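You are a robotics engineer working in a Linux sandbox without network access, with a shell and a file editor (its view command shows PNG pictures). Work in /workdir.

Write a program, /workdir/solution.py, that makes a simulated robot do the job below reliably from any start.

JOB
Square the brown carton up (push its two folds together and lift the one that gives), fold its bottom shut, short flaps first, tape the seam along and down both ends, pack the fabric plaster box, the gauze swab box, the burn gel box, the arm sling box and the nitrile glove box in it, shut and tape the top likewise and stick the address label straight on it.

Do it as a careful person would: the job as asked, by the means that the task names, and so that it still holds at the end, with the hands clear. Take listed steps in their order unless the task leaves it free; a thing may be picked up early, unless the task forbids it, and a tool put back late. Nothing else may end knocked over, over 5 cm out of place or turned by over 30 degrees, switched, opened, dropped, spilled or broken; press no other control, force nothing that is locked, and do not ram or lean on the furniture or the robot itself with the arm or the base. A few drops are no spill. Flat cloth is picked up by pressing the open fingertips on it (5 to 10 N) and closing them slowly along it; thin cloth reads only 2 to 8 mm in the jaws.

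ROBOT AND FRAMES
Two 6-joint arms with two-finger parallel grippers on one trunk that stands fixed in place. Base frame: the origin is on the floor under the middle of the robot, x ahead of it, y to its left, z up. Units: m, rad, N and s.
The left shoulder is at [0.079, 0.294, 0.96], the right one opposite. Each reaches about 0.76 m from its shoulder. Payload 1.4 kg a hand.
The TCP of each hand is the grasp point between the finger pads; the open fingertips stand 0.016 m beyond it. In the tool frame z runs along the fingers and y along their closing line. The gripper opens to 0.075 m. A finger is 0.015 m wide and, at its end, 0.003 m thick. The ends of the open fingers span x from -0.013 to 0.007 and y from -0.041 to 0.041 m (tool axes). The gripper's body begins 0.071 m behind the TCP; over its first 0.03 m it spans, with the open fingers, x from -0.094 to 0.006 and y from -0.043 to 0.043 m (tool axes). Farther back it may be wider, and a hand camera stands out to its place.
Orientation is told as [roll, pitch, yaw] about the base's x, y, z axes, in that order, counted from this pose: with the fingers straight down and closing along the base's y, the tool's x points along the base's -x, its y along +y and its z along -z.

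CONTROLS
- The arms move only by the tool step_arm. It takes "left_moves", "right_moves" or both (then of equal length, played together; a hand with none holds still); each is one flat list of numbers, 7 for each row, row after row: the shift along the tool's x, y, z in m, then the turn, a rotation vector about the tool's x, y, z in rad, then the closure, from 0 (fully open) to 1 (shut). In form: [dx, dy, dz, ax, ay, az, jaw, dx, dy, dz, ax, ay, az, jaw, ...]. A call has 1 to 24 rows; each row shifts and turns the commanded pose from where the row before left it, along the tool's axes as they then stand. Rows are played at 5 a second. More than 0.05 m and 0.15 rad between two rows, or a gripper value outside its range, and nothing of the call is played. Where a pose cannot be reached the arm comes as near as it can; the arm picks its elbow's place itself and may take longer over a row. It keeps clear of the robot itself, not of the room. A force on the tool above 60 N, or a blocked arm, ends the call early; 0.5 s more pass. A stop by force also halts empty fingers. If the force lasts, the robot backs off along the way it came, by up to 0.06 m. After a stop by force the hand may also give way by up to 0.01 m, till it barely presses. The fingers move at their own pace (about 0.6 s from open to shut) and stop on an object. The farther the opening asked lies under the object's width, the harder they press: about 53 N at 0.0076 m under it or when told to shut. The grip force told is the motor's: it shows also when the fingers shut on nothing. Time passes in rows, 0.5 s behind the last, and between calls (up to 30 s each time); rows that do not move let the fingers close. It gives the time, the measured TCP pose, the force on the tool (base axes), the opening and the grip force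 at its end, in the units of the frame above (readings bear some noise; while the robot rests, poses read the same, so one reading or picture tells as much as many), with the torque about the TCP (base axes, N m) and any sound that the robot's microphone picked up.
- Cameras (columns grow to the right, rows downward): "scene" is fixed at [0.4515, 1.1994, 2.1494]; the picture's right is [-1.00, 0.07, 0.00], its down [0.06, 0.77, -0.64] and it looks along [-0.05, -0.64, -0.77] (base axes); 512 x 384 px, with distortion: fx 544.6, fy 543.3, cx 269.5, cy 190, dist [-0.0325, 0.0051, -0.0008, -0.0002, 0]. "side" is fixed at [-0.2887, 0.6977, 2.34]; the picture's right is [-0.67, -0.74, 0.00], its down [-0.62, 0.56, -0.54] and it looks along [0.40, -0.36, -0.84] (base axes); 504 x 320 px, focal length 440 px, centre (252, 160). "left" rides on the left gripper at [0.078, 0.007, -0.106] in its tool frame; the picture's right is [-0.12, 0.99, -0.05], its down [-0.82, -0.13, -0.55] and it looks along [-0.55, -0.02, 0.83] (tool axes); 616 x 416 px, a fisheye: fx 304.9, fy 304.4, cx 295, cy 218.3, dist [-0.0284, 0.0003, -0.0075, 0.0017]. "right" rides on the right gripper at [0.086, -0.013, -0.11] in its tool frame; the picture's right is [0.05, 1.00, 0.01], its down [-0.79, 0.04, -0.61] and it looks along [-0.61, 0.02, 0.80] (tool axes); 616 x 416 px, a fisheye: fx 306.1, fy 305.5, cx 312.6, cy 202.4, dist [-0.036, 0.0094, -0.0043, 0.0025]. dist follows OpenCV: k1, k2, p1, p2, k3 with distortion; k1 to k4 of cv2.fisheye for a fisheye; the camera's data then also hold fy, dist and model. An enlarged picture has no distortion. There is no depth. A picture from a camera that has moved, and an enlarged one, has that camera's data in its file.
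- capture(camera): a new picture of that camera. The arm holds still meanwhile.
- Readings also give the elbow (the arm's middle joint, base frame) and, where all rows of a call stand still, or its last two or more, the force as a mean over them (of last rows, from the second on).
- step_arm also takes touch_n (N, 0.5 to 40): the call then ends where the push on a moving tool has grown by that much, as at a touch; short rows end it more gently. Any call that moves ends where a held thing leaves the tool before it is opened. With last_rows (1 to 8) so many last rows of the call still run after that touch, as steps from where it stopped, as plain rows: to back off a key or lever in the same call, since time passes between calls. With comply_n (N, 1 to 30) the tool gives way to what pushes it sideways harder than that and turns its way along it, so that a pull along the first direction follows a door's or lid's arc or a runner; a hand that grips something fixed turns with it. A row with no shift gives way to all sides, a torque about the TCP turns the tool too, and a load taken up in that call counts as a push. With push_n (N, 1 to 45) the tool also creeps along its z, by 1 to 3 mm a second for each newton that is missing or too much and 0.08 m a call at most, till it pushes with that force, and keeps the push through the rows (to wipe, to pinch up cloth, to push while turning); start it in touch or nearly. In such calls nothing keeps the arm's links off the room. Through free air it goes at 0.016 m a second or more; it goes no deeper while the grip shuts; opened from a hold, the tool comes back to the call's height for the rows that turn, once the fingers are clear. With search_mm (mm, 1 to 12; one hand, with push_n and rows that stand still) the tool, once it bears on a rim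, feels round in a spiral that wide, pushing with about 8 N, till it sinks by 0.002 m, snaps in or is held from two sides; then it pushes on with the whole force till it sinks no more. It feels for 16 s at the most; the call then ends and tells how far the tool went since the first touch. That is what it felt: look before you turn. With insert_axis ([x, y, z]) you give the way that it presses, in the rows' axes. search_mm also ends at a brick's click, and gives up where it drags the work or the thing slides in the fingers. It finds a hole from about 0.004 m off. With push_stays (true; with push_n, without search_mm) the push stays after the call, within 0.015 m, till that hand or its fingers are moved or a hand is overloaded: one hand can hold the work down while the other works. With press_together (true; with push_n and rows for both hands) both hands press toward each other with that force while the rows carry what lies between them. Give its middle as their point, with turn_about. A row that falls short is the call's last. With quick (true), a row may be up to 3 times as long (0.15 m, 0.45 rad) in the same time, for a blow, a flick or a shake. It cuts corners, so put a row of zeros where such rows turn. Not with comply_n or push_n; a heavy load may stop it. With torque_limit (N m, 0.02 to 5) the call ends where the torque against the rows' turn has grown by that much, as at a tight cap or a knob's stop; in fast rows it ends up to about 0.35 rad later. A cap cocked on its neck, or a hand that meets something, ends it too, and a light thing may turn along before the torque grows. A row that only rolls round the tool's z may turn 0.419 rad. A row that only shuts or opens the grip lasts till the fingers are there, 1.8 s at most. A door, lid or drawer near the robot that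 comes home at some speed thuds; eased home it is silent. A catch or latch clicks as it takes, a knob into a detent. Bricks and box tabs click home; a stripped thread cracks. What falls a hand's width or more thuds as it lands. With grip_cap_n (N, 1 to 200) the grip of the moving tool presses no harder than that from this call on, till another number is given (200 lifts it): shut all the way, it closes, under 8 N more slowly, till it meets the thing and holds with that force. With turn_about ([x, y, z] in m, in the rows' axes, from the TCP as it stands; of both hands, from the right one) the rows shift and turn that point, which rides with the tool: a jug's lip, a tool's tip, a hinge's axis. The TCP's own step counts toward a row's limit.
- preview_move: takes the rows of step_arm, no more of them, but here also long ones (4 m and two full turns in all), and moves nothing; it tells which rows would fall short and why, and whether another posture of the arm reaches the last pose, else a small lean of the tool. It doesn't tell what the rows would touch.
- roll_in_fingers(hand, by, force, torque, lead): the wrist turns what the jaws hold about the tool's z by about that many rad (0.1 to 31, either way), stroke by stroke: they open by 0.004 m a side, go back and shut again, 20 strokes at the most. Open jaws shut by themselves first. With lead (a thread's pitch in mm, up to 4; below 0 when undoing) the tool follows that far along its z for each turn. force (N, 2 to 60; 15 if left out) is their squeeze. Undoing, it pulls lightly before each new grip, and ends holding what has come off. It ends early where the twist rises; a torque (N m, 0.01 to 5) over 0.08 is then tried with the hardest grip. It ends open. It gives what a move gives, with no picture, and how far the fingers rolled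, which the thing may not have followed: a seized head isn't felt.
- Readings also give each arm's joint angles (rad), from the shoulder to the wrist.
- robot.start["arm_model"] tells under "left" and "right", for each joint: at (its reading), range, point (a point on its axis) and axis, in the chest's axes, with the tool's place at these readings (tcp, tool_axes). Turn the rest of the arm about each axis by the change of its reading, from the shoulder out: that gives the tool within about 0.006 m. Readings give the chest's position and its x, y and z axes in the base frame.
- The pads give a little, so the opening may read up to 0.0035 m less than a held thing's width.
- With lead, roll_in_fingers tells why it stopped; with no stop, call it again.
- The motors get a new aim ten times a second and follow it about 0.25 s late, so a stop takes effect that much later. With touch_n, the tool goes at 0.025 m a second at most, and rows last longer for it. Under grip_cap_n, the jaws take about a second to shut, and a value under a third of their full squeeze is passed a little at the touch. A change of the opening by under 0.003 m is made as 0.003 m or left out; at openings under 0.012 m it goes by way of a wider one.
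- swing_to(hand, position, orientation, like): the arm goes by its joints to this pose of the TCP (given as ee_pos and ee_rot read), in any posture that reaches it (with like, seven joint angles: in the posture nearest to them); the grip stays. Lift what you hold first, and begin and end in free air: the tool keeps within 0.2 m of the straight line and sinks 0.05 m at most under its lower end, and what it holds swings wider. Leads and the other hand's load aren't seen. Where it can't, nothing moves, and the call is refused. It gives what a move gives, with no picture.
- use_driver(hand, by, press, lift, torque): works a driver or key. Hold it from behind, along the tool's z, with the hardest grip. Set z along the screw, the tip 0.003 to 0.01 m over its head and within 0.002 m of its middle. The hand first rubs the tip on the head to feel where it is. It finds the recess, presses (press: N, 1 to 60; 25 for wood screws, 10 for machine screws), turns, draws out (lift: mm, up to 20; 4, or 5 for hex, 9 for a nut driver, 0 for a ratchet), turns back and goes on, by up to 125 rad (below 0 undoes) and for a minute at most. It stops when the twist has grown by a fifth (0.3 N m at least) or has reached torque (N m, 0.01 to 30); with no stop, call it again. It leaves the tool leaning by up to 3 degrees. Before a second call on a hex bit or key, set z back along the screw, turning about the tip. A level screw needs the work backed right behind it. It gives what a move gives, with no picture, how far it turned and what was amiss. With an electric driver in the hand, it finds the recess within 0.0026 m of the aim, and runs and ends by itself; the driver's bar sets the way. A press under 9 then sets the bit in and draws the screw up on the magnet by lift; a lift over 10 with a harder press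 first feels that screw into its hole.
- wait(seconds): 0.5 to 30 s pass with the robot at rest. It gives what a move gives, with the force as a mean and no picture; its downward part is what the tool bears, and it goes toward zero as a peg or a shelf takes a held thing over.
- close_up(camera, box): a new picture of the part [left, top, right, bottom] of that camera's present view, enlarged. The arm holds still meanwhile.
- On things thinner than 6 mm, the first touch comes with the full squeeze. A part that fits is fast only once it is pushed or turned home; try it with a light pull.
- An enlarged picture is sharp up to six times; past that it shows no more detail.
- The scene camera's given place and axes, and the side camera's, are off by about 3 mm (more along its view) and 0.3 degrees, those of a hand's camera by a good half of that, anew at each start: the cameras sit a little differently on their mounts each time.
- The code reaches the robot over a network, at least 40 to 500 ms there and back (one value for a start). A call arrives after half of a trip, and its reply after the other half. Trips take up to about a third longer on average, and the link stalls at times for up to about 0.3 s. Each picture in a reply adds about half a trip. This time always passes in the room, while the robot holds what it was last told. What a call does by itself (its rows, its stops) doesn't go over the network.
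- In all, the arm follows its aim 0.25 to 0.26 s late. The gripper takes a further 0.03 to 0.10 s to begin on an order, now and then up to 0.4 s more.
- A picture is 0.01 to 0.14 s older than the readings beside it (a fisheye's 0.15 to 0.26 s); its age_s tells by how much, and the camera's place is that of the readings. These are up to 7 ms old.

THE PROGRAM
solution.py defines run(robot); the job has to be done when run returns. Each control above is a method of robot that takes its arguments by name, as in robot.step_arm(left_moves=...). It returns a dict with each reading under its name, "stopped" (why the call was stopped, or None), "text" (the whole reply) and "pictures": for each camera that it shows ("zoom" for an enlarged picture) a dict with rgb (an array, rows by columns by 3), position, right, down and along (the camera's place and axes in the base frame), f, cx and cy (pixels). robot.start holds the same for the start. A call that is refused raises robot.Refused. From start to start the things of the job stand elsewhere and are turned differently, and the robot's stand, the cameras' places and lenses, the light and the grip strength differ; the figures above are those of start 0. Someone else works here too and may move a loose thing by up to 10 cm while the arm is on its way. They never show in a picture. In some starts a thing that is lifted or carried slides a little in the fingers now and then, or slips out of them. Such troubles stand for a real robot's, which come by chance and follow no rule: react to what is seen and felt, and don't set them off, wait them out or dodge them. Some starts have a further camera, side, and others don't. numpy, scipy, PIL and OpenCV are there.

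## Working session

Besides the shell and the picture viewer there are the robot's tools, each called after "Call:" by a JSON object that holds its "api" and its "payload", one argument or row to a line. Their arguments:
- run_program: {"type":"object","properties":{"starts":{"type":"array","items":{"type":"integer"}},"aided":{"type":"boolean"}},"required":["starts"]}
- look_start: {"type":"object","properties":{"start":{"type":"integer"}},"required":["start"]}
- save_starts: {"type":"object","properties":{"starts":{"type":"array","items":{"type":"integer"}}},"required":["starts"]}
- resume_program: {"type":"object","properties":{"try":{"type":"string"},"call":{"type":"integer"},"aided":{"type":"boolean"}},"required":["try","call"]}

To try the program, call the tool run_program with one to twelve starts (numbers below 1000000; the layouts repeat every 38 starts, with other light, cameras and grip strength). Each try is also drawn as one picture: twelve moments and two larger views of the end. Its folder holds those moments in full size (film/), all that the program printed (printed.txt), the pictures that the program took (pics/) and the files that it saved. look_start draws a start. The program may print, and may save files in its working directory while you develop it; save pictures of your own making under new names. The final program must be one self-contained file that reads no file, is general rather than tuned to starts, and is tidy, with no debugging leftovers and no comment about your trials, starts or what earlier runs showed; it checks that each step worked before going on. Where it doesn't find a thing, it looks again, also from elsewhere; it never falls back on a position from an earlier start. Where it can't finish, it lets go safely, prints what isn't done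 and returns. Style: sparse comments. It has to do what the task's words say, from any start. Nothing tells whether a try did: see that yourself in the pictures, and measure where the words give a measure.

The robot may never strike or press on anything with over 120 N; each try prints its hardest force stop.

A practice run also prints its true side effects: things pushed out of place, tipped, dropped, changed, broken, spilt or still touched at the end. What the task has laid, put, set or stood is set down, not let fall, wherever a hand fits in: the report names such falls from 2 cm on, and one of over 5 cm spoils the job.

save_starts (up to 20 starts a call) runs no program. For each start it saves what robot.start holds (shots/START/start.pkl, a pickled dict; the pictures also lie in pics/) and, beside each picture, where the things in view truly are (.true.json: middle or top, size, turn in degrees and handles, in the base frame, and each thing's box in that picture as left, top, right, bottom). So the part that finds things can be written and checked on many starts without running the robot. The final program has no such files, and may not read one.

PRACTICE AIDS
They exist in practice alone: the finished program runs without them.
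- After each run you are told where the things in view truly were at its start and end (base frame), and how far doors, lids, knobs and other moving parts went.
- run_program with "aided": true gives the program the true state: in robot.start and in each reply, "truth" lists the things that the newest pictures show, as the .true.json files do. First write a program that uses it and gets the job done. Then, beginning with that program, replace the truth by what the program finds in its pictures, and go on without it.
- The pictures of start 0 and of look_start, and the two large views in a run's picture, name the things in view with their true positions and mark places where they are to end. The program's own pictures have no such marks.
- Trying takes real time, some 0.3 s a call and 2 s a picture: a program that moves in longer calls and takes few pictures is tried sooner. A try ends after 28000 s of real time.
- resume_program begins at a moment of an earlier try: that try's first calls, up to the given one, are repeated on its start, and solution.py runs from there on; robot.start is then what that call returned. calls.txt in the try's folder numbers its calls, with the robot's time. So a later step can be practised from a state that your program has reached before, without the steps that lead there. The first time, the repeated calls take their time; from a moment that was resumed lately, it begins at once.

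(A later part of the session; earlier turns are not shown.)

```bash
cd /workdir && cat src/60_carton.py src/65_flaps.py
```

```text
# ---------------------------------------------------------------- turning the carton

CLASP = 6.0
LEVEL_AXES = np.array([turn(Z, bearing) @ turn(Y, np.pi / 2 + dip) @ turn(Z, roll) for bearing, dip, roll
                       in product(np.arange(-2.4, 2.41, 0.12), (0, 0.09, 0.18), np.arange(24) * np.pi / 12)])


class Mouth:
    """The upper end of a standing carton as the robot faces it: its walls' names, its middle and its axes."""

    def __init__(self, carton):
        self.end = TOP if carton.T[2, 2] > 0 else BOTTOM
        self.right, self.left = sorted(("left", "right"), key=lambda name: carton.wall(name)[0][:3, 1] @ (-0.5, 1, 0))
        self.along = unit(carton.T[:3, 0] * (1, 1, 0)) * (1 if self.left == "right" else -1)
        self.out = np.cross(self.along, Z)
        self.near, self.far = sorted(("front", "back"), key=lambda name: carton.wall(name)[0][:3, 1] @ self.out)
        self.middle = np.mean([carton.flap(name, self.end)[0][:3, 3] for name in (self.near, self.far)], axis=0) + CARD / 2 * Z
        self.carton = carton

    def place(self, along=0.0, out=0.0, up=0.0):
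        return self.middle + along * self.along + out * self.out + up * Z

    def ground(self):
        """A level frame on the table under the carton, with x away from the robot."""
        return pose((*self.middle[:2], lowest(self.carton)), aim(Z, self.out))

    def moved_to(self, ground):
        return replace(self.carton, T=ground @ inv(self.ground()) @ self.carton.T)

    def fold(self, name):
        return self.carton.folds.get((name, self.end), 0.0)

    def folded(self, short, *long):
        """The carton with its short flaps and, if given, its near and its far flap at these angles."""
        return self.carton.folded(self.end, left=short, right=short, **dict(zip((self.near, self.far), long)))

    def flaps(self, *names):
        return [(name, self.end) for name in names or WALLS]

    def doubt(self, place, folds):
        return doubt(place, 0.02, *(folds, 0.02)[::-self.end])


def standing(carton, ground, end):
    """The carton stood on a level frame with that end up; what is now its upper wall faces the robot."""
    return resting(carton, ground @ pose(axes=aim(end * Z, end * Y * (-1 if carton.T[2, 1] < -0.5 else 1))), ground[2, 3])


def carton_balls(carton):
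    """Balls along the carton's outermost edges."""
    return np.vstack([placed(T, string((-length / 2, 0, z), (length / 2, 0, z), 0.004, 6))
                      for T, length in (carton.flap(*flap) for flap in FLAPS) for z in (0, FLAP)])


def choose_ground(bench, balls, room, liking, check, what):
    """Find a level frame that has room for the balls and passes a check. Returns what the check gives for it."""
    grounds = bench.places(rad(np.arange(-20, 71, 5)), 0.016)
    rim = np.c_[turn(Z, np.arange(12) * np.pi / 6) @ X * (HALF_WIDTH, HALF, 0), np.zeros(12)]
    margin = bench.margin(placed(grounds, rim)).min(axis=1).clip(None, 0.06)
    usable = (margin > 0.012) & (np.abs(grounds[:, 1, 3]) < 0.35) & (grounds[:, 0, 3] < 0.58)
    grounds = grounds[usable]
    clear = clearance(placed(grounds, balls), room[1:] + TRUNK, 0.06)
    cost = 6 * (1 - margin[usable] / 0.06) ** 2 + 8 * (1 - clear / 0.06) ** 2 + 100 * (clear < 0.012)
    grounds, cost = grounds[cost < 100], cost[cost < 100]
    cost += liking(grounds)
    for _ in range(min(np.sum(cost < 100), 60)):
        k = cost.argmin()
        try:
            return check(grounds[k])
        except NoRoom:
            cost += 3 * np.exp(-(effort(grounds, grounds[k]) / 0.04) ** 2)
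            cost[k] = np.inf
    raise NoRoom("there is no room to " + what)


def effort(grounds, start):
    """How far a carton's ends have to go between level frames."""
    return norm((grounds - start)[..., :3, 3]) + 0.15 * norm((grounds - start)[..., :3, 0])


def clasp_way(hand, stages, spot, room):
    """Aims that press shut fingertips on an end wall from stage to stage. They hold only while the hand is about level."""
    name, stations, pushes = max(("left", "right"), key=lambda wall: stages[0].wall(wall)[0][1, 1] * hand.side), [], []
    for stage in stages:
        wall = stage.panels()[name]
        pushes.append(-wall.T[:3, 1])
        axes = LEVEL_AXES[LEVEL_AXES[:, :, 2] @ pushes[-1] > 0.4]
        corners = np.where(axes.mT @ pushes[-1] > 0, (0.007, 0.003, 0.016), (-0.008, -0.003, 0.016))
        T = touching(at(wall.T, (stage.T[:3, :3] @ spot) @ wall.T[:3, :3] * (1, 0, 1) + CARD / 2 * Y), axes, corners)
        T = T[(hand.joints(T)[1] > 0.05) & (hand.joints(shifted(T, -0.015 * pushes[-1]))[1] > 0.03)]
        T = T[clearance(placed(T, tool_balls(0)), [wall]) > -0.0005]
        stations.append((T, room + TRUNK + stage.blocks(*WALLS)))
    way = feasible(*best_way(hand, stations, 0), "clasp the carton")
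    return [Aim(T, 0, CLASP * push) for T, push in zip(way, pushes)]


def clasp_ways(rig, stages, spot, room):
    swept = clearance(np.array([carton_balls(stage) for stage in stages[1:]]), room[1:] + TRUNK)
    feasible(None, 100 * (swept.min() < 0.008), "move the carton")
    return {hand: clasp_way(hand, stages, spot, room) for hand in rig.hands}, stages[-1]


def clasp(rig, bench, ways, end):
    """Move the carton between both hands; it can swing about the line between them."""
    start = bench.carton
    for hand, way in ways.items():
        reach(rig, hand, shifted(way[0].T, -0.015 * unit(way[0].push)), bench.room(), 0, way=Z - way[0].push)
    bench.confirm(start)
    rig.move({hand: [way[0].T, way[0]] for hand, way in ways.items()}, 0.04)
    rig.move({hand: way[1:] for hand, way in ways.items()}, 0.045, 0.3, rest=2)
    rig.move({hand: [way[-1].T, shifted(way[-1].T, -0.015 * unit(way[-1].push))] for hand, way in ways.items()}, 0.04)
    bench.note(end)
    for hand, way in ways.items():
        withdraw(rig, hand, bench.room(), way=Z - way[-1].push)
    stand_clear(rig, bench)
    bench.find(end, start, spread=doubt(0.01))


def tip_over(rig, bench, goal):
    """Lift the standing carton by its near side, so that it rolls on to its far wall, where it can be stood on the goal."""
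    mouth, room = Mouth(bench.carton), bench.room(Carton)
    carton, start = mouth.carton, mouth.ground()
    spot = -0.055 * mouth.out @ carton.T[:3, :3]
    rolled = [inv(start) @ resting(carton, turned(carton.T, at(carton.T, spot), mouth.along, angle), bench.table).T
              for angle in rad([0, 15, 32, 46, 70, 80, 90])]
    rolled = [shifted(T, vec(0.009 * k, 0, lift)) for k, (T, lift) in enumerate(zip(rolled, (0, 0, 0.005, 0.025, 0.04, 0.015, 0)))]

    def check(ground):
        stages = [replace(carton, T=between(start, ground, share) @ T) for share, T in zip((0, 0.05, 0.15, 0.4, 0.75, 1, 1), rolled)]
        rolling_way(rig, stages[-1], standing(stages[-1], goal, -mouth.end), room)
        return clasp_ways(rig, stages, spot, room)

    balls = carton_balls(replace(carton, T=rolled[-1]))
    clasp(rig, bench, *choose_ground(bench, balls, room, lambda grounds: 30 * effort(grounds, goal), check, "turn the carton over"))


def rolling_way(rig, lying, upright, room):
    """A hand and poses that stand a lying carton up: pinch the upper flap, lift, and roll half a turn about the slanting fingers."""
    end, name = Mouth(upright).end, max(WALLS, key=lambda wall: lying.wall(wall)[0][2, 1])
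    best = (None, np.inf)
    for hand, slant, flip in product(rig.hands[::-1], np.arange(-0.6, 0.61, 0.15), (0, np.pi)):
        hold = pose((0, 0, FLAP - 0.028), turn(Y, slant) @ DOWN @ turn(Z, flip))
        held = placed(inv(lying.flap(name, end, -0.2)[0] @ hold), carton_balls(lying.folded(end, **{name: -0.2})))
        bends = np.arange(0.25, 1.0, 0.1)
        first, last = (carton.flap(name, end, -bends)[0] @ hold for carton in (lying, upright))
        open_ones = pose(at(lying.flap(name, end)[0], hold[:3, 3]), first[:, :3, :3])
        taking = unease(hand, first, room + TRUNK, 0.014) + unease(hand, open_ones, room + TRUNK, 0.06) + 4 * bends ** 2
        leaving = (unease(hand, last, room + TRUNK, 0.05) + 4 * bends ** 2)[:5]
        before, ends = open_ones[taking.argmin()], (first[taking.argmin()], last[leaving.argmin()])
        total = 3 * slant ** 2 + taking.min() + leaving.min()
        if total > min(best[1], 100):
            continue
        axes = hand.tool(np.linspace(*hand.joints(np.array(ends))[0], 13))[:, :3, :3]
        places = np.linspace(ends[0][:3, 3], ends[1][:3, 3], 13)
        for back, clear in product((0, 0.04, 0.08), (0.04, 0.08, 0.11)):
            way = pose(places - back * unit(ends[0][:3, 2] * (1, 1, 0)), axes)
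            way[:, 2, 3] += np.maximum(lowest(lying) + clear - placed(way, held)[..., 2].min(axis=1), 0)
            free = clearance(placed(way, held), room + TRUNK, 0.04).min()
            cost = total + unease(hand, way, room + TRUNK, 0).max() + 10 * (back + clear) + 10 * (1 - free / 0.04) ** 2
            best = min(best, ((hand, [before, ends[0], *way, ends[1]]), cost + 100 * (free < 0.01)), key=lambda plan: plan[1])
    return feasible(*best, "stand the carton up")


def stand_up(rig, bench, ground, end):
    lying = bench.carton
    upright = standing(lying, ground, end)
    hand, (before, *way) = rolling_way(rig, lying, upright, bench.room(Carton))
    hover(rig, hand, before, bench.room(), 0.06)
    bench.confirm(lying)
    reach(rig, hand, before, bench.room(), 0.06)
    rig.go(hand, Aim(between(before, way[0], 0.5), 0.03), Aim(way[0], 0.014), speed=0.03)
    pinch_card(rig, hand, 30)
    rig.go(hand, *way[1:], speed=0.1, spin=0.5)
    bench.note(upright)
    rig.go(hand, Aim(way[-1], None, -1.5 * Z), speed=0.04)
    rig.go(hand, way[-1])
    rig.grip(hand, 0.05)
    withdraw(rig, hand, bench.room())
    stand_clear(rig, bench)
    bench.find(upright, lying, spread=Mouth(upright).doubt(0.014, 0.1))


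def pinch_card(rig, hand, force=200):
    if not 0.3 * CARD < rig.grip(hand, 0, force) < 2.5 * CARD:
        raise Failed("a flap was not gripped")


def slide(rig, bench, liking, avoided=()):
    """Slide the standing carton to a place that is liked, between both hands."""
    mouth, room = Mouth(bench.carton), bench.room(Carton)
    start, spot = mouth.ground(), 0.028 * Z

    def check(ground):
        return clasp_ways(rig, [mouth.moved_to(T) for T in between(start, ground, np.linspace(0, 1, 5))], spot, room)

    balls = carton_balls(mouth.moved_to(pose()))
    clasp(rig, bench, *choose_ground(bench, balls, [*room, *avoided], liking, check, "move the carton"))


def stand(rig, bench, ground, end):
    """Get the carton to stand near a level frame, with that end up."""
    for _ in range(5):
        axis = bench.carton.T[:3, 2] * end
        if abs(axis[2]) < 0.7:
            stand_up(rig, bench, ground, end if axis[0] < 0 else -end)
        elif axis[2] < 0:
            tip_over(rig, bench, ground)
        elif passes(check_flaps, rig, Mouth(bench.carton), bench.room(Carton)):
            return
        else:
            slide(rig, bench, lambda grounds: 200 * effort(grounds, ground))
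    raise Failed("the carton does not stand as it should")


# ---------------------------------------------------------------- flaps

SHANK = vec(-0.008, 0, -0.004)
FAR_FOLDS, NEAR_FOLDS = rad(vec(0, 15, 30, 45, 55, 63, 70)), rad(np.arange(0, 91, 10))


def dipped(direction, dip):
    return direction * np.cos(dip) - Z * np.sin(dip)


def on_flap(flap, axes, out):
    """Poses of shut fingers that bear on a flap's outer face or, reaching over it, on its edge."""
    T = touching(at(flap, (0, 0, out)), axes)
    balls = placed(inv(flap) @ T, tool_balls(0)[np.r_[:24, len(FINGER):len(FINGER) + 24]])
    beyond = np.maximum(balls[..., 2] - FLAP, 0)
    sunk = np.where(beyond < balls[..., 3], np.sqrt(np.abs(balls[..., 3] ** 2 - beyond ** 2)) - balls[..., 1], 0).max(axis=1)
    return shifted(T, (sunk[:, None] + CARD / 2) * flap[:3, 1])[sunk < 0.035]


def short_flap_way(hand, mouth, room):
    """Aims that fold a short flap far past flat, since it springs back."""
    name, folds = mouth.left if hand.side > 0 else mouth.right, rad(np.arange(-15, 136, 15))
    folds[0] += min(mouth.fold(name), 0)
    fence = Block(pose(mouth.place(-0.1 * hand.side, 0, 0.25), aim(Z, mouth.along)), (0.2, 0.6, 0.42))
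    flaps = mouth.carton.flap(name, mouth.end, folds)[0]
    stations = []
    for flap, fold in zip(flaps, folds):
        axes, out = facing(-flap[:3, 1], 1.1 + max(1.2 - fold, 0)), np.interp(fold, (1.3, 2.1), (0.064, 0.044))
        axes = axes[hand.joints(touching(at(flap, out * Z), axes))[1] > 0]
        stations.append((on_flap(flap, axes, out), [*room, *TRUNK, fence, *mouth.folded(fold).blocks(*mouth.flaps(), slack=0.006)]))
    way = feasible(*best_way(hand, stations, 0, room=0.012), "fold the short flaps")
    return [Aim(T, 0, -3.5 * (fold > 0) * flap[:3, 1]) for T, flap, fold in zip(way, flaps, folds)]


def fold_short_flaps(rig, bench):
    """Both at once, so that the carton stays put."""
    mouth, room = Mouth(bench.carton), bench.room(Carton)
    ways = {hand: short_flap_way(hand, mouth, room) for hand in rig.hands}
    for hand, way in ways.items():
        reach(rig, hand, way[0].T, bench.room(), 0)
    bench.confirm(mouth.carton)
    rig.lead({hand: way[1:] for hand, way in ways.items()}, 3)
    rig.call("wait", seconds=10)
    rig.move({hand: [goal.T for goal in way[:3:-1]] for hand, way in ways.items()}, 0.06)
    bench.note(mouth.folded(1.3))
    for hand in rig.hands:
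        withdraw(rig, hand, bench.room())
    stand_clear(rig, bench)
    bench.find(mouth.folded(1.35), mouth.folded(0.7), spread=mouth.doubt(0.01, 0.14))
    if min(bench.gauge(mouth.flaps("left", "right"))) < 0.65:
        raise Failed("a short flap does not stay folded")


def edge_way(hand, mouth, folds, obstacles, askew=0.36):
    """Aims that bear the near flap down with the fingers lying across its edge."""
    stations = []
    for fold in folds:
        carton = mouth.folded(FLAT, fold, 0.8)
        edge = at(carton.flap(mouth.near, mouth.end)[0], FLAP * Z)
        T = touching(edge + 0.05 * Z, facing(dipped(mouth.out, max(fold - 0.7, 0)), askew), SHANK)
        for _ in range(8):
            T = shifted(T, -clearance(placed(T, tool_balls(0)), [carton.panels()[mouth.near, mouth.end]])[:, None] * Z)
        stations.append((T, obstacles + TRUNK + carton.blocks(*mouth.flaps(mouth.near), slack=0.01)))
    way = feasible(*best_way(hand, stations, 0, room=0.01), "fold the near flap")
    leans = np.maximum(0.38 - folds / 3, 0)
    forces = np.minimum(0.35, folds - folds[0]) / (FLAP * np.sin(folds + leans))
    return [Aim(T, 0, force * dipped(mouth.out, FLAT - lean), SHANK) for T, lean, force in zip(way, leans, forces)]


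def over_short_flaps(mouth, up):
    """The right hand's pose with its tips over one short flap, its heel over the other and its wrist away from the far flap."""
    axes = turn(mouth.along, rad(-10)) @ turn(Z, rad(-9)) @ aim(dipped(mouth.along, rad(51)), Z)
    return touching(mouth.place(0.06, -0.005, up), axes, (-0.006, 0, 0.016))


def far_flap_way(rig, mouth, room):
    """Poses of the left hand as it folds the far flap in a pinch, beside the right hand."""
    left, right = rig.hands
    folds = np.maximum(FAR_FOLDS, mouth.fold(mouth.far))
    swept = [mouth.folded(FLAT, 0, fold).panels()[mouth.far, mouth.end] for fold in FAR_FOLDS[:3]]
    holding = np.array([over_short_flaps(mouth, up) for up in (-0.007, 0.05)])
    feasible(None, unease(right, holding, room + TRUNK + swept, 0).max(), "hold the short flaps")
    flaps = mouth.carton.flap(mouth.far, mouth.end, folds)[0]
    holds = inv(flaps[0]) @ pinches(at(flaps[0], 0.058 * Z) + 0.095 * mouth.along, flaps[0, :3, 1], 0.06)
    costs = np.array([unease(left, flap @ holds, [*room, *TRUNK, right.obstacle(over_short_flaps(mouth, 0.07 * (fold > 0.8)), 0),
                                                  *mouth.folded(1.8, 0, fold).blocks(*mouth.flaps(mouth.far))], CARD)
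                      for flap, fold in zip(flaps, folds)])
    k = np.argmin(costs[:5].sum(axis=0) + np.minimum(costs[5:], 8).sum(axis=0))
    return feasible(flaps @ holds[k], costs[:5, k].max(), "take hold of the far flap")[costs[:, k] < 100]


def check_flaps(rig, mouth, room):
    """Raises NoRoom unless the flaps can be folded where the carton stands. Returns the left hand's hold on the far flap."""
    mouth = Mouth(mouth.folded(0, 0, 0))
    hold = far_flap_way(rig, mouth, room)[3]
    edge_way(rig.right, mouth, NEAR_FOLDS[::3], room + [rig.left.obstacle(hold, CARD)])
    for hand in rig.hands:
        short_flap_way(hand, mouth, room)
    return hold


def fold_near_flap(rig, bench, way):
    """The left hand bears the far flap down on the short flaps, so that they let the near flap pass."""
    left, right = rig.hands
    mouth = Mouth(bench.carton)
    plan = right, mouth, NEAR_FOLDS, bench.room(Carton) + [left.obstacle()]
    aims = edge_way(*plan) if passes(edge_way, *plan) else edge_way(*plan, 0.6)
    aims += aims[-1:]
    reach(rig, right, shifted(aims[0].T, 0.012 * Z), bench.room(), 0, way=Z)
    rig.go(left, *[Aim(T, 0, -5 * Z) for T in way], speed=0.05, spin=0.3)
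    holds = [way[-1]] * 4 + [between(way[-1], way[0], 0.5)] + [way[0]] * len(aims)
    rig.lead({right: aims, left: [Aim(T, 0, -4 * Z - goal.push * (0.6, 0.6, 0)) for T, goal in zip(holds, aims)]}, 3)
    rig.go(left, way[0])
    rig.call("wait", seconds=4)
    rig.go(right, *[goal.T for goal in aims[:3:-1]], shifted(aims[4].T, 0.03 * Z), speed=0.05)
    folded = bench.note(mouth.folded(FLAT, 0.85, 0.8))
    make_way(rig, right, bench.room() + mouth.carton.blocks())
    bench.note(bench.glance(folded, spread=mouth.doubt(0.006, 0.1)) or folded)
    return bench.gauge(mouth.flaps(mouth.near))[0] > 0.45


def fold_long_flaps(rig, bench, ground):
    """The right hand keeps the short flaps down till the far flap has passed over them. Then the carton is drawn to a level frame."""
    left, right = rig.hands
    mouth = Mouth(bench.carton)
    way = far_flap_way(rig, mouth, bench.room(Carton))
    hover(rig, left, way[0], bench.room(), 0.05)
    bench.confirm(mouth.carton)
    reach(rig, left, way[0], bench.room(), 0.05)
    pinch_card(rig, left)
    if max(mouth.fold(mouth.near), mouth.fold(mouth.far)) < 0.5:
        reach(rig, right, over_short_flaps(mouth, 0.035), bench.room(), 0, way=Z)
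        rig.go(right, Aim(over_short_flaps(mouth, -0.007), 0, -1.5 * Z), speed=0.04)
    rig.go(left, *[Aim(T, 0, -3 * Z) for T in way[1:4]], speed=0.05, spin=0.3)
    begun = bench.note(mouth.folded(FLAT, mouth.fold(mouth.near), 0.8))
    withdraw(rig, right, bench.room(), way=Z)
    bench.note(bench.glance(begun, spread=mouth.doubt(0.005, 0.08)) or begun)
    if mouth.fold(mouth.near) < 0.45 and not any(fold_near_flap(rig, bench, way[3:]) for _ in range(2)):
        raise Failed("the near flap does not stay folded")

    mouth = Mouth(bench.carton)
    drag = between(mouth.ground(), ground, np.linspace(0.2, 1, 5)) @ inv(mouth.ground()) @ left.T
    rig.go(left, *drag[left.joints(drag)[1] > 0.02], speed=0.06, spin=0.3)
    rig.settle(left, 0.003)
    rig.grip(left, 0.025)
    mouth = Mouth(mouth.moved_to(ground))
    bench.note(mouth.folded(1.45, 0.85, 0.58 * FAR_FOLDS[len(way) - 1]))
    withdraw(rig, left, bench.room())
    stand_clear(rig, bench)
    bench.find(bench.carton, spread=mouth.doubt(0.009, 0.14))
    if min(bench.gauge(mouth.flaps(mouth.near, mouth.far))) < 0.35:
        raise Failed("a long flap does not stay folded")
```

```bash
cd /workdir && cat src/70_tape.py src/75_pack.py src/80_label.py
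```

```text
# ---------------------------------------------------------------- taping

TAB, STRADDLE, PIN = 0.05, 0.06, 16.0
ASIDE = vec(1.2, 0.6, 1.2, 1.1, 0, 0)
FIRST_SLANT, LAST_SLANT, CUT_SLANT = rad(-6), rad(54), rad(30)


def gun_at(mouth, along, up, slant):
    """The gun's pose for a place of its roller."""
    return pose(mouth.place(along, 0, up), aim(-mouth.out, dipped(-mouth.along, FLAT - slant))) @ pose(-ROLLER)


def on_face(face, place, lift=0.0):
    """The roller's place and the gun's slant on one of the three faces, so far along the tape from the middle of the top."""
    lift += ROLLER_RADIUS
    along, up = ((-HALF - lift, place + HALF), (place, lift), (HALF + lift, HALF - place))[face]
    return along, up, np.interp(place, (-0.07, 0.09), (FIRST_SLANT, LAST_SLANT))


def gun_stations(mouth):
    """Poses of the gun along its run: three while the left hand holds the flaps, then one, then three while it braces the carton."""
    return np.array([gun_at(mouth, *station) for station in (
        on_face(0, -HALF - TAB, 0.04), on_face(1, 0.012 - HALF), on_face(1, -0.04), (HALF + 0.008, 0.016, LAST_SLANT),
        on_face(2, HALF + 0.01, 0.004), on_face(2, HALF + TAB), (HALF + 0.016, -TAB, CUT_SLANT + 0.07))])


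def with_gun(rig, stations, hold):
    return [Cluster(np.vstack([rig.right.obstacle(T @ hold, GUN.size[1]).balls, placed(T, GUN.balls())])) for T in stations]


def taping_costs(rig, mouth, room):
    costs = grasp_costs(rig, GUN, gun_stations(mouth), room + [rig.left.obstacle(rig.left.tool(ASIDE))], GUN.size[1]).max(axis=0)
    holds = GUN.holds()[0]
    costs[0] = costs[:, (holds[:, 0, 0] < 0.9) | (holds[:, 0, 2] < -0.1)] = 1e4
    return costs + 3 * holds[:, 0, 2]


def flap_holding_axes(mouth):
    return aim(dipped(-mouth.along, 1.05), mouth.along)


def bracing_pose(rig, mouth, hold, room):
    """How the left hand can pin the carton down with both fingertips, beside the gun, and at what cost."""
    spots = np.array(list(product((0, 0.03, 0.055, 0.075), (0.03, 0.04, 0.05))))
    axes = (turn(Z, np.arange(40) * np.pi / 20)[:, None] @ DOWN @ turn(Y, rad(vec(-39, -30, -20, 0, 20, 30, 38)))).reshape(-1, 3, 3)
    T = np.vstack([touching(mouth.place(*spot, 0.002), axes) for spot in spots])
    left, stations, out = rig.left, gun_stations(mouth)[4:], np.repeat(spots[:, 1], len(axes))
    cost = unease(left, T, room + TRUNK + with_gun(rig, stations, hold) + mouth.carton.blocks(*mouth.flaps()), STRADDLE, 0.025)
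    cost += 20 * (out - 0.03) + 100 * (out + STRADDLE / 2 * np.abs(T[:, :3, 1] @ mouth.out) > 0.072)

    # The robot keeps the arms' ordered postures apart, and under load these are nearer each other than the true ones.
    q = left.joints(T[cost < 100])[0] + left.torques(left.joints(T[cost.argmin()])[0], TIP, -PIN * Z) / STIFFNESS
    raised = [rig.right.obstacle(shifted(station, 0.045 * Z) @ hold, GUN.size[1]) for station in stations]
    tight = 1 - left.clearance(feasible(q, cost.min(), "hold the carton"), raised, STRADDLE, 0.04) / 0.04
    T, cost = T[cost < 100], cost[cost < 100] + 5 * tight ** 2
    return Aim(T[cost.argmin()], None, -PIN * np.interp(tight[cost.argmin()], (0.7, 1.1), (1, 0.65)) * Z), cost.min()


def check_taping(rig, mouth, room, most):
    costs = taping_costs(rig, mouth, room)[1]
    hold = feasible(GUN.holds()[0][costs.argmin()], costs.min(), "tape the carton")
    holding = touching(mouth.place(0.04), flap_holding_axes(mouth))
    feasible(None, unease(rig.left, holding[None], room + with_gun(rig, gun_stations(mouth)[:3], hold), 0.05)[0], "hold the flaps")
    feasible(None, 100 / most * bracing_pose(rig, mouth, hold, room)[1], "hold the carton with ease")


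class Strip:
    """A run of the tape gun over a carton's seam: up the right end, along the top and down the left end."""

    def __init__(self, rig, mouth):
        self.rig, self.hand, self.mouth = rig, rig.right, mouth
        self.roller = at(inv(self.hand.hold), ROLLER)
        self.normals = (-mouth.along, Z, mouth.along)
        self.off, self.extra = np.zeros(3), np.zeros(3)

    def aim(self, along, up, slant, push=0.0):
        return Aim(shifted(gun_at(self.mouth, along, up, slant), self.off) @ self.hand.hold, 0, self.extra + push, self.roller)

    def on(self, face, place, force=0.0, lift=0.0):
        return self.aim(*on_face(face, place, lift), -force * self.normals[face])

    def go(self, *aims, speed=0.03):
        """Where the left hand bears on the carton, it takes up the roller's sideways push."""
        ways, left = {self.hand: aims}, self.rig.left
        if left.goal.push.any():
            ways[left] = [replace(left.goal, push=left.goal.push - (goal.push - self.hand.goal.push) * (0.8, 0.8, 0)) for goal in aims]
        self.rig.move(ways, speed, 0.3)

    def hover(self, *aims):
        self.extra = np.zeros(3)
        self.go(*[replace(goal, push=self.extra) for goal in (self.hand.goal, *aims)], speed=0.04)
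        self.rig.settle(self.hand, 0.002, self.roller)

    def press(self, face, place, force):
        """Roll to a place, easing off if caught on an edge. Tells whether tape came off the roll."""
        normal = self.normals[face]
        self.go(self.on(face, place, force))
        lacking = self.hand.lacking()
        self.extra = self.extra + 0.5 * (lacking - normal * (lacking @ normal))
        self.extra *= 2.5 / max(norm(self.extra), 2.5)
        self.off = self.off - 0.7 * normal * (self.hand.miss @ normal)
        if norm(self.off) > 0.03:
            raise Failed("the carton gives way to the roller")
        if abs(self.hand.miss @ np.cross(normal, self.mouth.out)) > 0.01:
            self.hover(self.on(face, place + 0.003, lift=0.003))
        return self.rig.hears("rip")

    def roll(self, face, start, end, force):
        """Lay tape along a face; where it stops coming off the roll, go back and press harder."""
        place, laid, tries = start, start - 0.005, 0
        while tries < 4:
            if self.press(face, place, force + (0.7, 1.2, 0.7)[face] * tries):
                laid = place
            if place - laid > (0.016 if place == end else 0.028):
                tries += 1
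                place = max(laid, start - 0.003 * tries)
            elif place == end:
                return True
            else:
                place = min(end, place + (0.006 if end - place < 0.04 else 0.009))
        return False

    def cut(self):
        """Tip the gun on to its blade with a light touch, so that the roller lays no more, and press till the tape parts."""
        steps = [(slant, 1.5) for slant in np.linspace(LAST_SLANT, CUT_SLANT, 4)] + [(CUT_SLANT - 0.03 * k, 3 + 0.8 * k) for k in range(7)]
        for slant, force in steps:
            self.go(self.aim(HALF + ROLLER_RADIUS, -TAB, slant, -force * self.mouth.along))
            parted = self.rig.hears("snap")
            if parted:
                break
        self.extra = np.zeros(3)
        self.rig.move({self.hand: [self.aim(HALF + 0.022, -TAB, slant)], self.rig.left: [self.rig.left.goal.T]})
        return parted


def hold_long_flaps(rig, bench):
    """Bring both long flaps down between the left hand's fingertips, and keep them there."""
    mouth, left = Mouth(bench.carton), rig.left
    aims = []
    for share in (*np.linspace(0, 1, 7), 1):
        near, far = (at(mouth.carton.flap(*flap, share * FLAT + (1 - share) * mouth.carton.folds[flap])[0], (0, CARD / 2, 0.053))
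                     for flap in mouth.flaps(mouth.near, mouth.far))
        axes = turn(mouth.along, np.arcsin(unit(near - far)[2])) @ flap_holding_axes(mouth)
        aims.append(Aim(touching((near + far) / 2 + 0.04 * mouth.along, axes), min(OPEN_WIDTH, norm(far - near)), -PIN * (0.1 + 0.9 * share) * Z))
    reach(rig, left, shifted(aims[0].T, 0.026 * Z), bench.room(), OPEN_WIDTH, way=Z)
    bench.confirm(mouth.carton)
    rig.lead({left: aims}, 4, True)
    shut = mouth.folded(FLAT, FLAT, FLAT)
    return Mouth(bench.note(bench.glance(shut, spread=mouth.doubt(0.005, 0.02)) or shut))


def brace(rig, bench):
    goal, _ = bracing_pose(rig, Mouth(bench.carton), rig.right.hold, bench.room(Carton))
    reach(rig, rig.left, shifted(goal.T, 0.008 * Z), bench.room() + [rig.right.obstacle()], STRADDLE)
    rig.lead({rig.left: [replace(goal, push=-3 * Z), goal]}, 3, True)


def let_go_of_top(rig, bench, way):
    rig.go(rig.left, rig.left.goal.T)
    withdraw(rig, rig.left, bench.room() + [rig.right.obstacle()], way=way)
    return passes(travel, rig, rig.left, rig.left.tool(ASIDE), bench.room())


def lay_strip(rig, bench):
    costs = taping_costs(rig, Mouth(bench.carton), bench.room(Carton, GUN))
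    fetch(rig, bench, GUN, feasible(costs, costs.min(), "tape the carton"))
    travel(rig, rig.right, gun_stations(Mouth(bench.carton))[0] @ rig.right.hold, bench.room())
    rig.settle(rig.right, 0.002)
    bench.see_held(rig.right)
    mouth = hold_long_flaps(rig, bench)
    strip = Strip(rig, mouth)
    strip.hover(strip.on(0, -HALF - TAB, lift=0.004))
    if not strip.roll(0, -HALF - TAB, -HALF - 0.008, 5):
        raise Failed("the tape does not take")
    strip.hover(strip.aim(-HALF - 0.014, 0.008, FIRST_SLANT), strip.aim(-HALF - 0.006, 0.017, FIRST_SLANT),
                strip.on(1, 0.012 - HALF, lift=0.004))
    laid = [strip.roll(1, 0.012 - HALF, -0.04, 6)]
    feasible(None, 100 * (not let_go_of_top(rig, bench, Z + mouth.along)), "take the left hand off the seam")
    laid.append(strip.roll(1, -0.04, HALF - 0.011, 7))
    strip.hover(strip.on(1, HALF - 0.011, lift=0.004), strip.aim(HALF + 0.008, 0.016, LAST_SLANT),
                strip.aim(HALF + 0.019, 0.006, LAST_SLANT), strip.on(2, HALF + 0.014, lift=0.004))
    brace(rig, bench)
    laid += [strip.roll(2, HALF + 0.014, HALF + TAB, 5), strip.cut()]
    if all(laid):
        bench.taped.add(mouth.end)
    let_go_of_top(rig, bench, Z + mouth.out)
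    withdraw(rig, rig.right, bench.room(), way=Z + 0.6 * mouth.along)


def tape_seam(rig, bench):
    mouth = Mouth(bench.carton)
    if mouth.end not in bench.taped:
        lay_strip(rig, bench)
        lay(rig, bench, rig.right, bench.gun.T)
    bench.find(bench.carton)
    if min(bench.gauge(mouth.flaps(mouth.near, mouth.far))) < 1.2:
        bench.taped.discard(mouth.end)
    if mouth.end not in bench.taped:
        raise Failed("the tape did not take all along the seam")


# ---------------------------------------------------------------- packing

FLOOR = -0.0965
QUARTERS, ON_TOP = list(product((-1, 1), repeat=2)), (0, 0)


def slot_pose(box, mouth, slot, packed):
    """In a quarter of the carton's floor, or across the middle on top of the packed boxes."""
    along, out = slot
    up = FLOOR + box.size[2] / 2 + (0 if along else max(other.size[2] for other in packed))
    return pose(mouth.place(along * (box.size[0] / 2 + 0.009), out * 0.032, up), aim(Z, mouth.along if along else mouth.out))


def packing_costs(rig, box, mouth, slot, packed):
    """Poses in which a box may be let go in a slot, and their costs."""
    (along, out), place = slot, slot_pose(box, mouth, slot, packed)[:3, 3]
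    if along:
        places = np.array([pose(place + (0.024 * lean + lift) * Z, turn(Z, yaw) @ turn(mouth.along, -out * lean) @ aim(Z, mouth.along))
                           for (lean, lift), yaw in product(((0.15, 0), (0.3, 0), (0.2, 0.006), (0.2, 0.011)), (0, -0.15, 0.15))])
    else:
        places = np.array([pose(place + off * mouth.out, aim(Z, mouth.out)) for off in (0, -0.022, 0.022)])
    floor = Block(pose(mouth.place(up=FLOOR - 0.01)), vec(0.3, 0.3, 0.02))
    walls = eased([block for key, block in mouth.carton.panels().items() if key[1] != BOTTOM], 0.004)
    costs = grasp_costs(rig, box, places, [floor, *walls, *eased([other.shape()[0] for other in packed], 0.015)], box.size[1] + 0.006)
    return places, costs + 200 * (places[:, 2, 3, None, None] - place[2])


def pack_one(rig, bench):
    """Pack the box that goes in most easily; the widest ones come last."""
    mouth, plans = Mouth(bench.find(bench.carton)), []
    for box in bench.boxes:
        first = grasp_costs(rig, box, box.T, bench.room(box))
        for slot in [slot for slot in QUARTERS if slot not in bench.packed] or [ON_TOP]:
            places, costs = packing_costs(rig, box, mouth, slot, bench.packed.values())
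            plans.append((np.min(np.minimum(first, HANDY) + costs) + 20 * (first.min() > 100) + 100 * box.size[1], box, slot, places, costs))
    _, box, slot, places, costs = min(plans, key=lambda plan: plan[0])
    bring(rig, bench, box, places, costs)
    bench.packed[slot] = replace(bench.things.pop(box.name), T=slot_pose(box, mouth, slot, bench.packed.values()))


# ---------------------------------------------------------------- the label

LABEL_PITCH = 0.35


def label_over(place, hold, up, back=0.0):
    """The tool's pose that holds the label over its place, far end down."""
    return shifted(turned(place @ hold, at(place, hold[:3, 3]), place[:3, 1], LABEL_PITCH), up * Z - back * place[:3, 0])


def pressing_pose(hand, bench, spots, obstacles=()):
    """One pose for shut fingertips that suits all the spots on the carton's top."""
    mouth, axes = Mouth(bench.carton), facing(-Z, 0.9)
    around = [*bench.room(Carton), *TRUNK, *mouth.carton.blocks(*mouth.flaps()), *obstacles]
    cost = sum(unease(hand, touching(spot, axes), around, 0) for spot in spots) + 3 * axes[:, 2, 2]
    return feasible(axes[cost.argmin()], cost.min(), "press the label on")


def plan_label(rig, bench):
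    """The hand, its hold, how far it bends the label's free end up, and the label's place: lengthwise in the middle of a long flap."""
    mouth, feeder = Mouth(bench.carton), bench.things[FEEDER.name]
    places = [pose(mouth.place(0, out), aim(Z, way * mouth.along)) for out, way in product((-0.039, 0.039), (-1, 1))]
    over = np.array([label_over(place, pose(-0.045 * X), 0.012) @ pose(0.045 * X) for place in places])
    pitches = vec(0.1, 0.25, 0.4, 0.55)
    bends = turned(pose(), -0.016 * X, Y, pitches)
    taking = sum(grasp_costs(rig, LABEL, feeder.T @ pose(off) @ bends, bench.room(FEEDER) + eased(feeder.blocks()[1:], 0.008))
                 for off in (0 * X, -0.035 * X, vec(-0.05, 0, 0.04))) / 3
    taking = np.where(taking > 33, 1e4, taking + 6 * pitches[:, None, None] ** 2)
    costs = grasp_costs(rig, LABEL, over, bench.room(), 0.008) + taking.min(axis=0)
    k, hand, hold = feasible(least(costs), costs.min(), "take the label")
    return rig.hands[hand], LABEL.holds()[0][hold], bends[taking[:, hand, hold].argmin()], places[k]


def take_label(rig, bench, hand, hold, bend):
    feeder = bench.things[FEEDER.name]
    make_way(rig, rig.other(hand), bench.room())
    travel(rig, hand, feeder.T @ pose((-0.035, 0, 0.06)) @ bend @ hold, bench.room(), LABEL.opening)
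    T = bench.confirm(feeder).T
    rig.go(hand, T @ pose(-0.035 * X) @ bend @ hold, T @ bend @ hold, speed=0.05)
    rig.settle(hand, 0.001)
    rig.grip(hand, 0)
    hand.carry(replace(LABEL, T=T), inv(T @ bend) @ hand.T)
    rig.go(hand, *T @ pose([(-0.015, 0, 0.012), (-0.05, 0, 0.04), (-0.055, 0, 0.08)]) @ bend @ hold, speed=0.025)


def stick_label(rig, bench):
    bench.find(bench.carton)
    hand, hold, bend, place = plan_label(rig, bench)
    other, own = rig.other(hand), inv(bench.carton.T) @ place
    take_label(rig, bench, hand, hold, bend)
    travel(rig, hand, label_over(place, hand.hold, 0.08, -0.017), bench.room())
    place, hold = bench.find(bench.carton).T @ own, hand.hold
    rig.go(hand, label_over(place, hold, 0.06, -0.017), speed=0.04)
    rig.settle(hand)
    rig.go(hand, *[label_over(place, hold, *step) for step in ((0.05, -0.017), (0.03, -0.006), (0.012, -0.001))], speed=0.02)
    hand.carry()
    spot = at(place, 0.02 * X)
    T = touching(spot, pressing_pose(other, bench, [spot], [hand.obstacle()]))
    reach(rig, other, shifted(T, 0.015 * Z), bench.room(), 0, way=Z)
    rig.go(other, Aim(T, 0, -6 * Z), speed=0.03, rest=2)
    rig.grip(hand, 0.008)
    rig.go(hand, label_over(place, hold, 0.012, 0.015), label_over(place, hold, 0.015, 0.04), speed=0.02)
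    withdraw(rig, hand, bench.room(), way=Z - place[:3, 0])
    rig.go(other, T, shifted(T, 0.015 * Z), speed=0.04)
    withdraw(rig, other, bench.room() + [hand.obstacle()], way=Z + place[:3, 0])
    bench.label = own


def press_label(rig, bench):
    """Dab the label down all over; wiping would drag the carton along."""
    place = bench.carton.T @ bench.label
    spots = at(place, [(x, y, 0) for x, y in ((0, 0), (-0.032, 0), (-0.036, 0.02), (-0.036, -0.02), (0.036, -0.02), (0.036, 0.02))])
    hand = min(rig.hands, key=lambda hand: norm(hand.base - place[:3, 3]))
    stand_clear(rig, bench)
    poses = touching(spots, pressing_pose(hand, bench, spots[2:]))
    reach(rig, hand, shifted(poses[0], 0.015 * Z), bench.room(), 0, way=Z)
    for T in poses:
        rig.go(hand, shifted(T, 0.012 * Z), T, *[Aim(T, 0, -9 * Z)] * 3, T, shifted(T, 0.012 * Z), speed=0.04)
    withdraw(rig, hand, bench.room(), way=Z)
    stand_clear(rig, bench)
    place = bench.find(bench.carton).T @ bench.label
    label = bench.glance(replace(LABEL, T=shifted(place, 0.0015 * Z)))
    if not label or apart(label.T, place)[1] > rad(6):
        raise Failed("the label is not seen to lie straight on the carton")
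```

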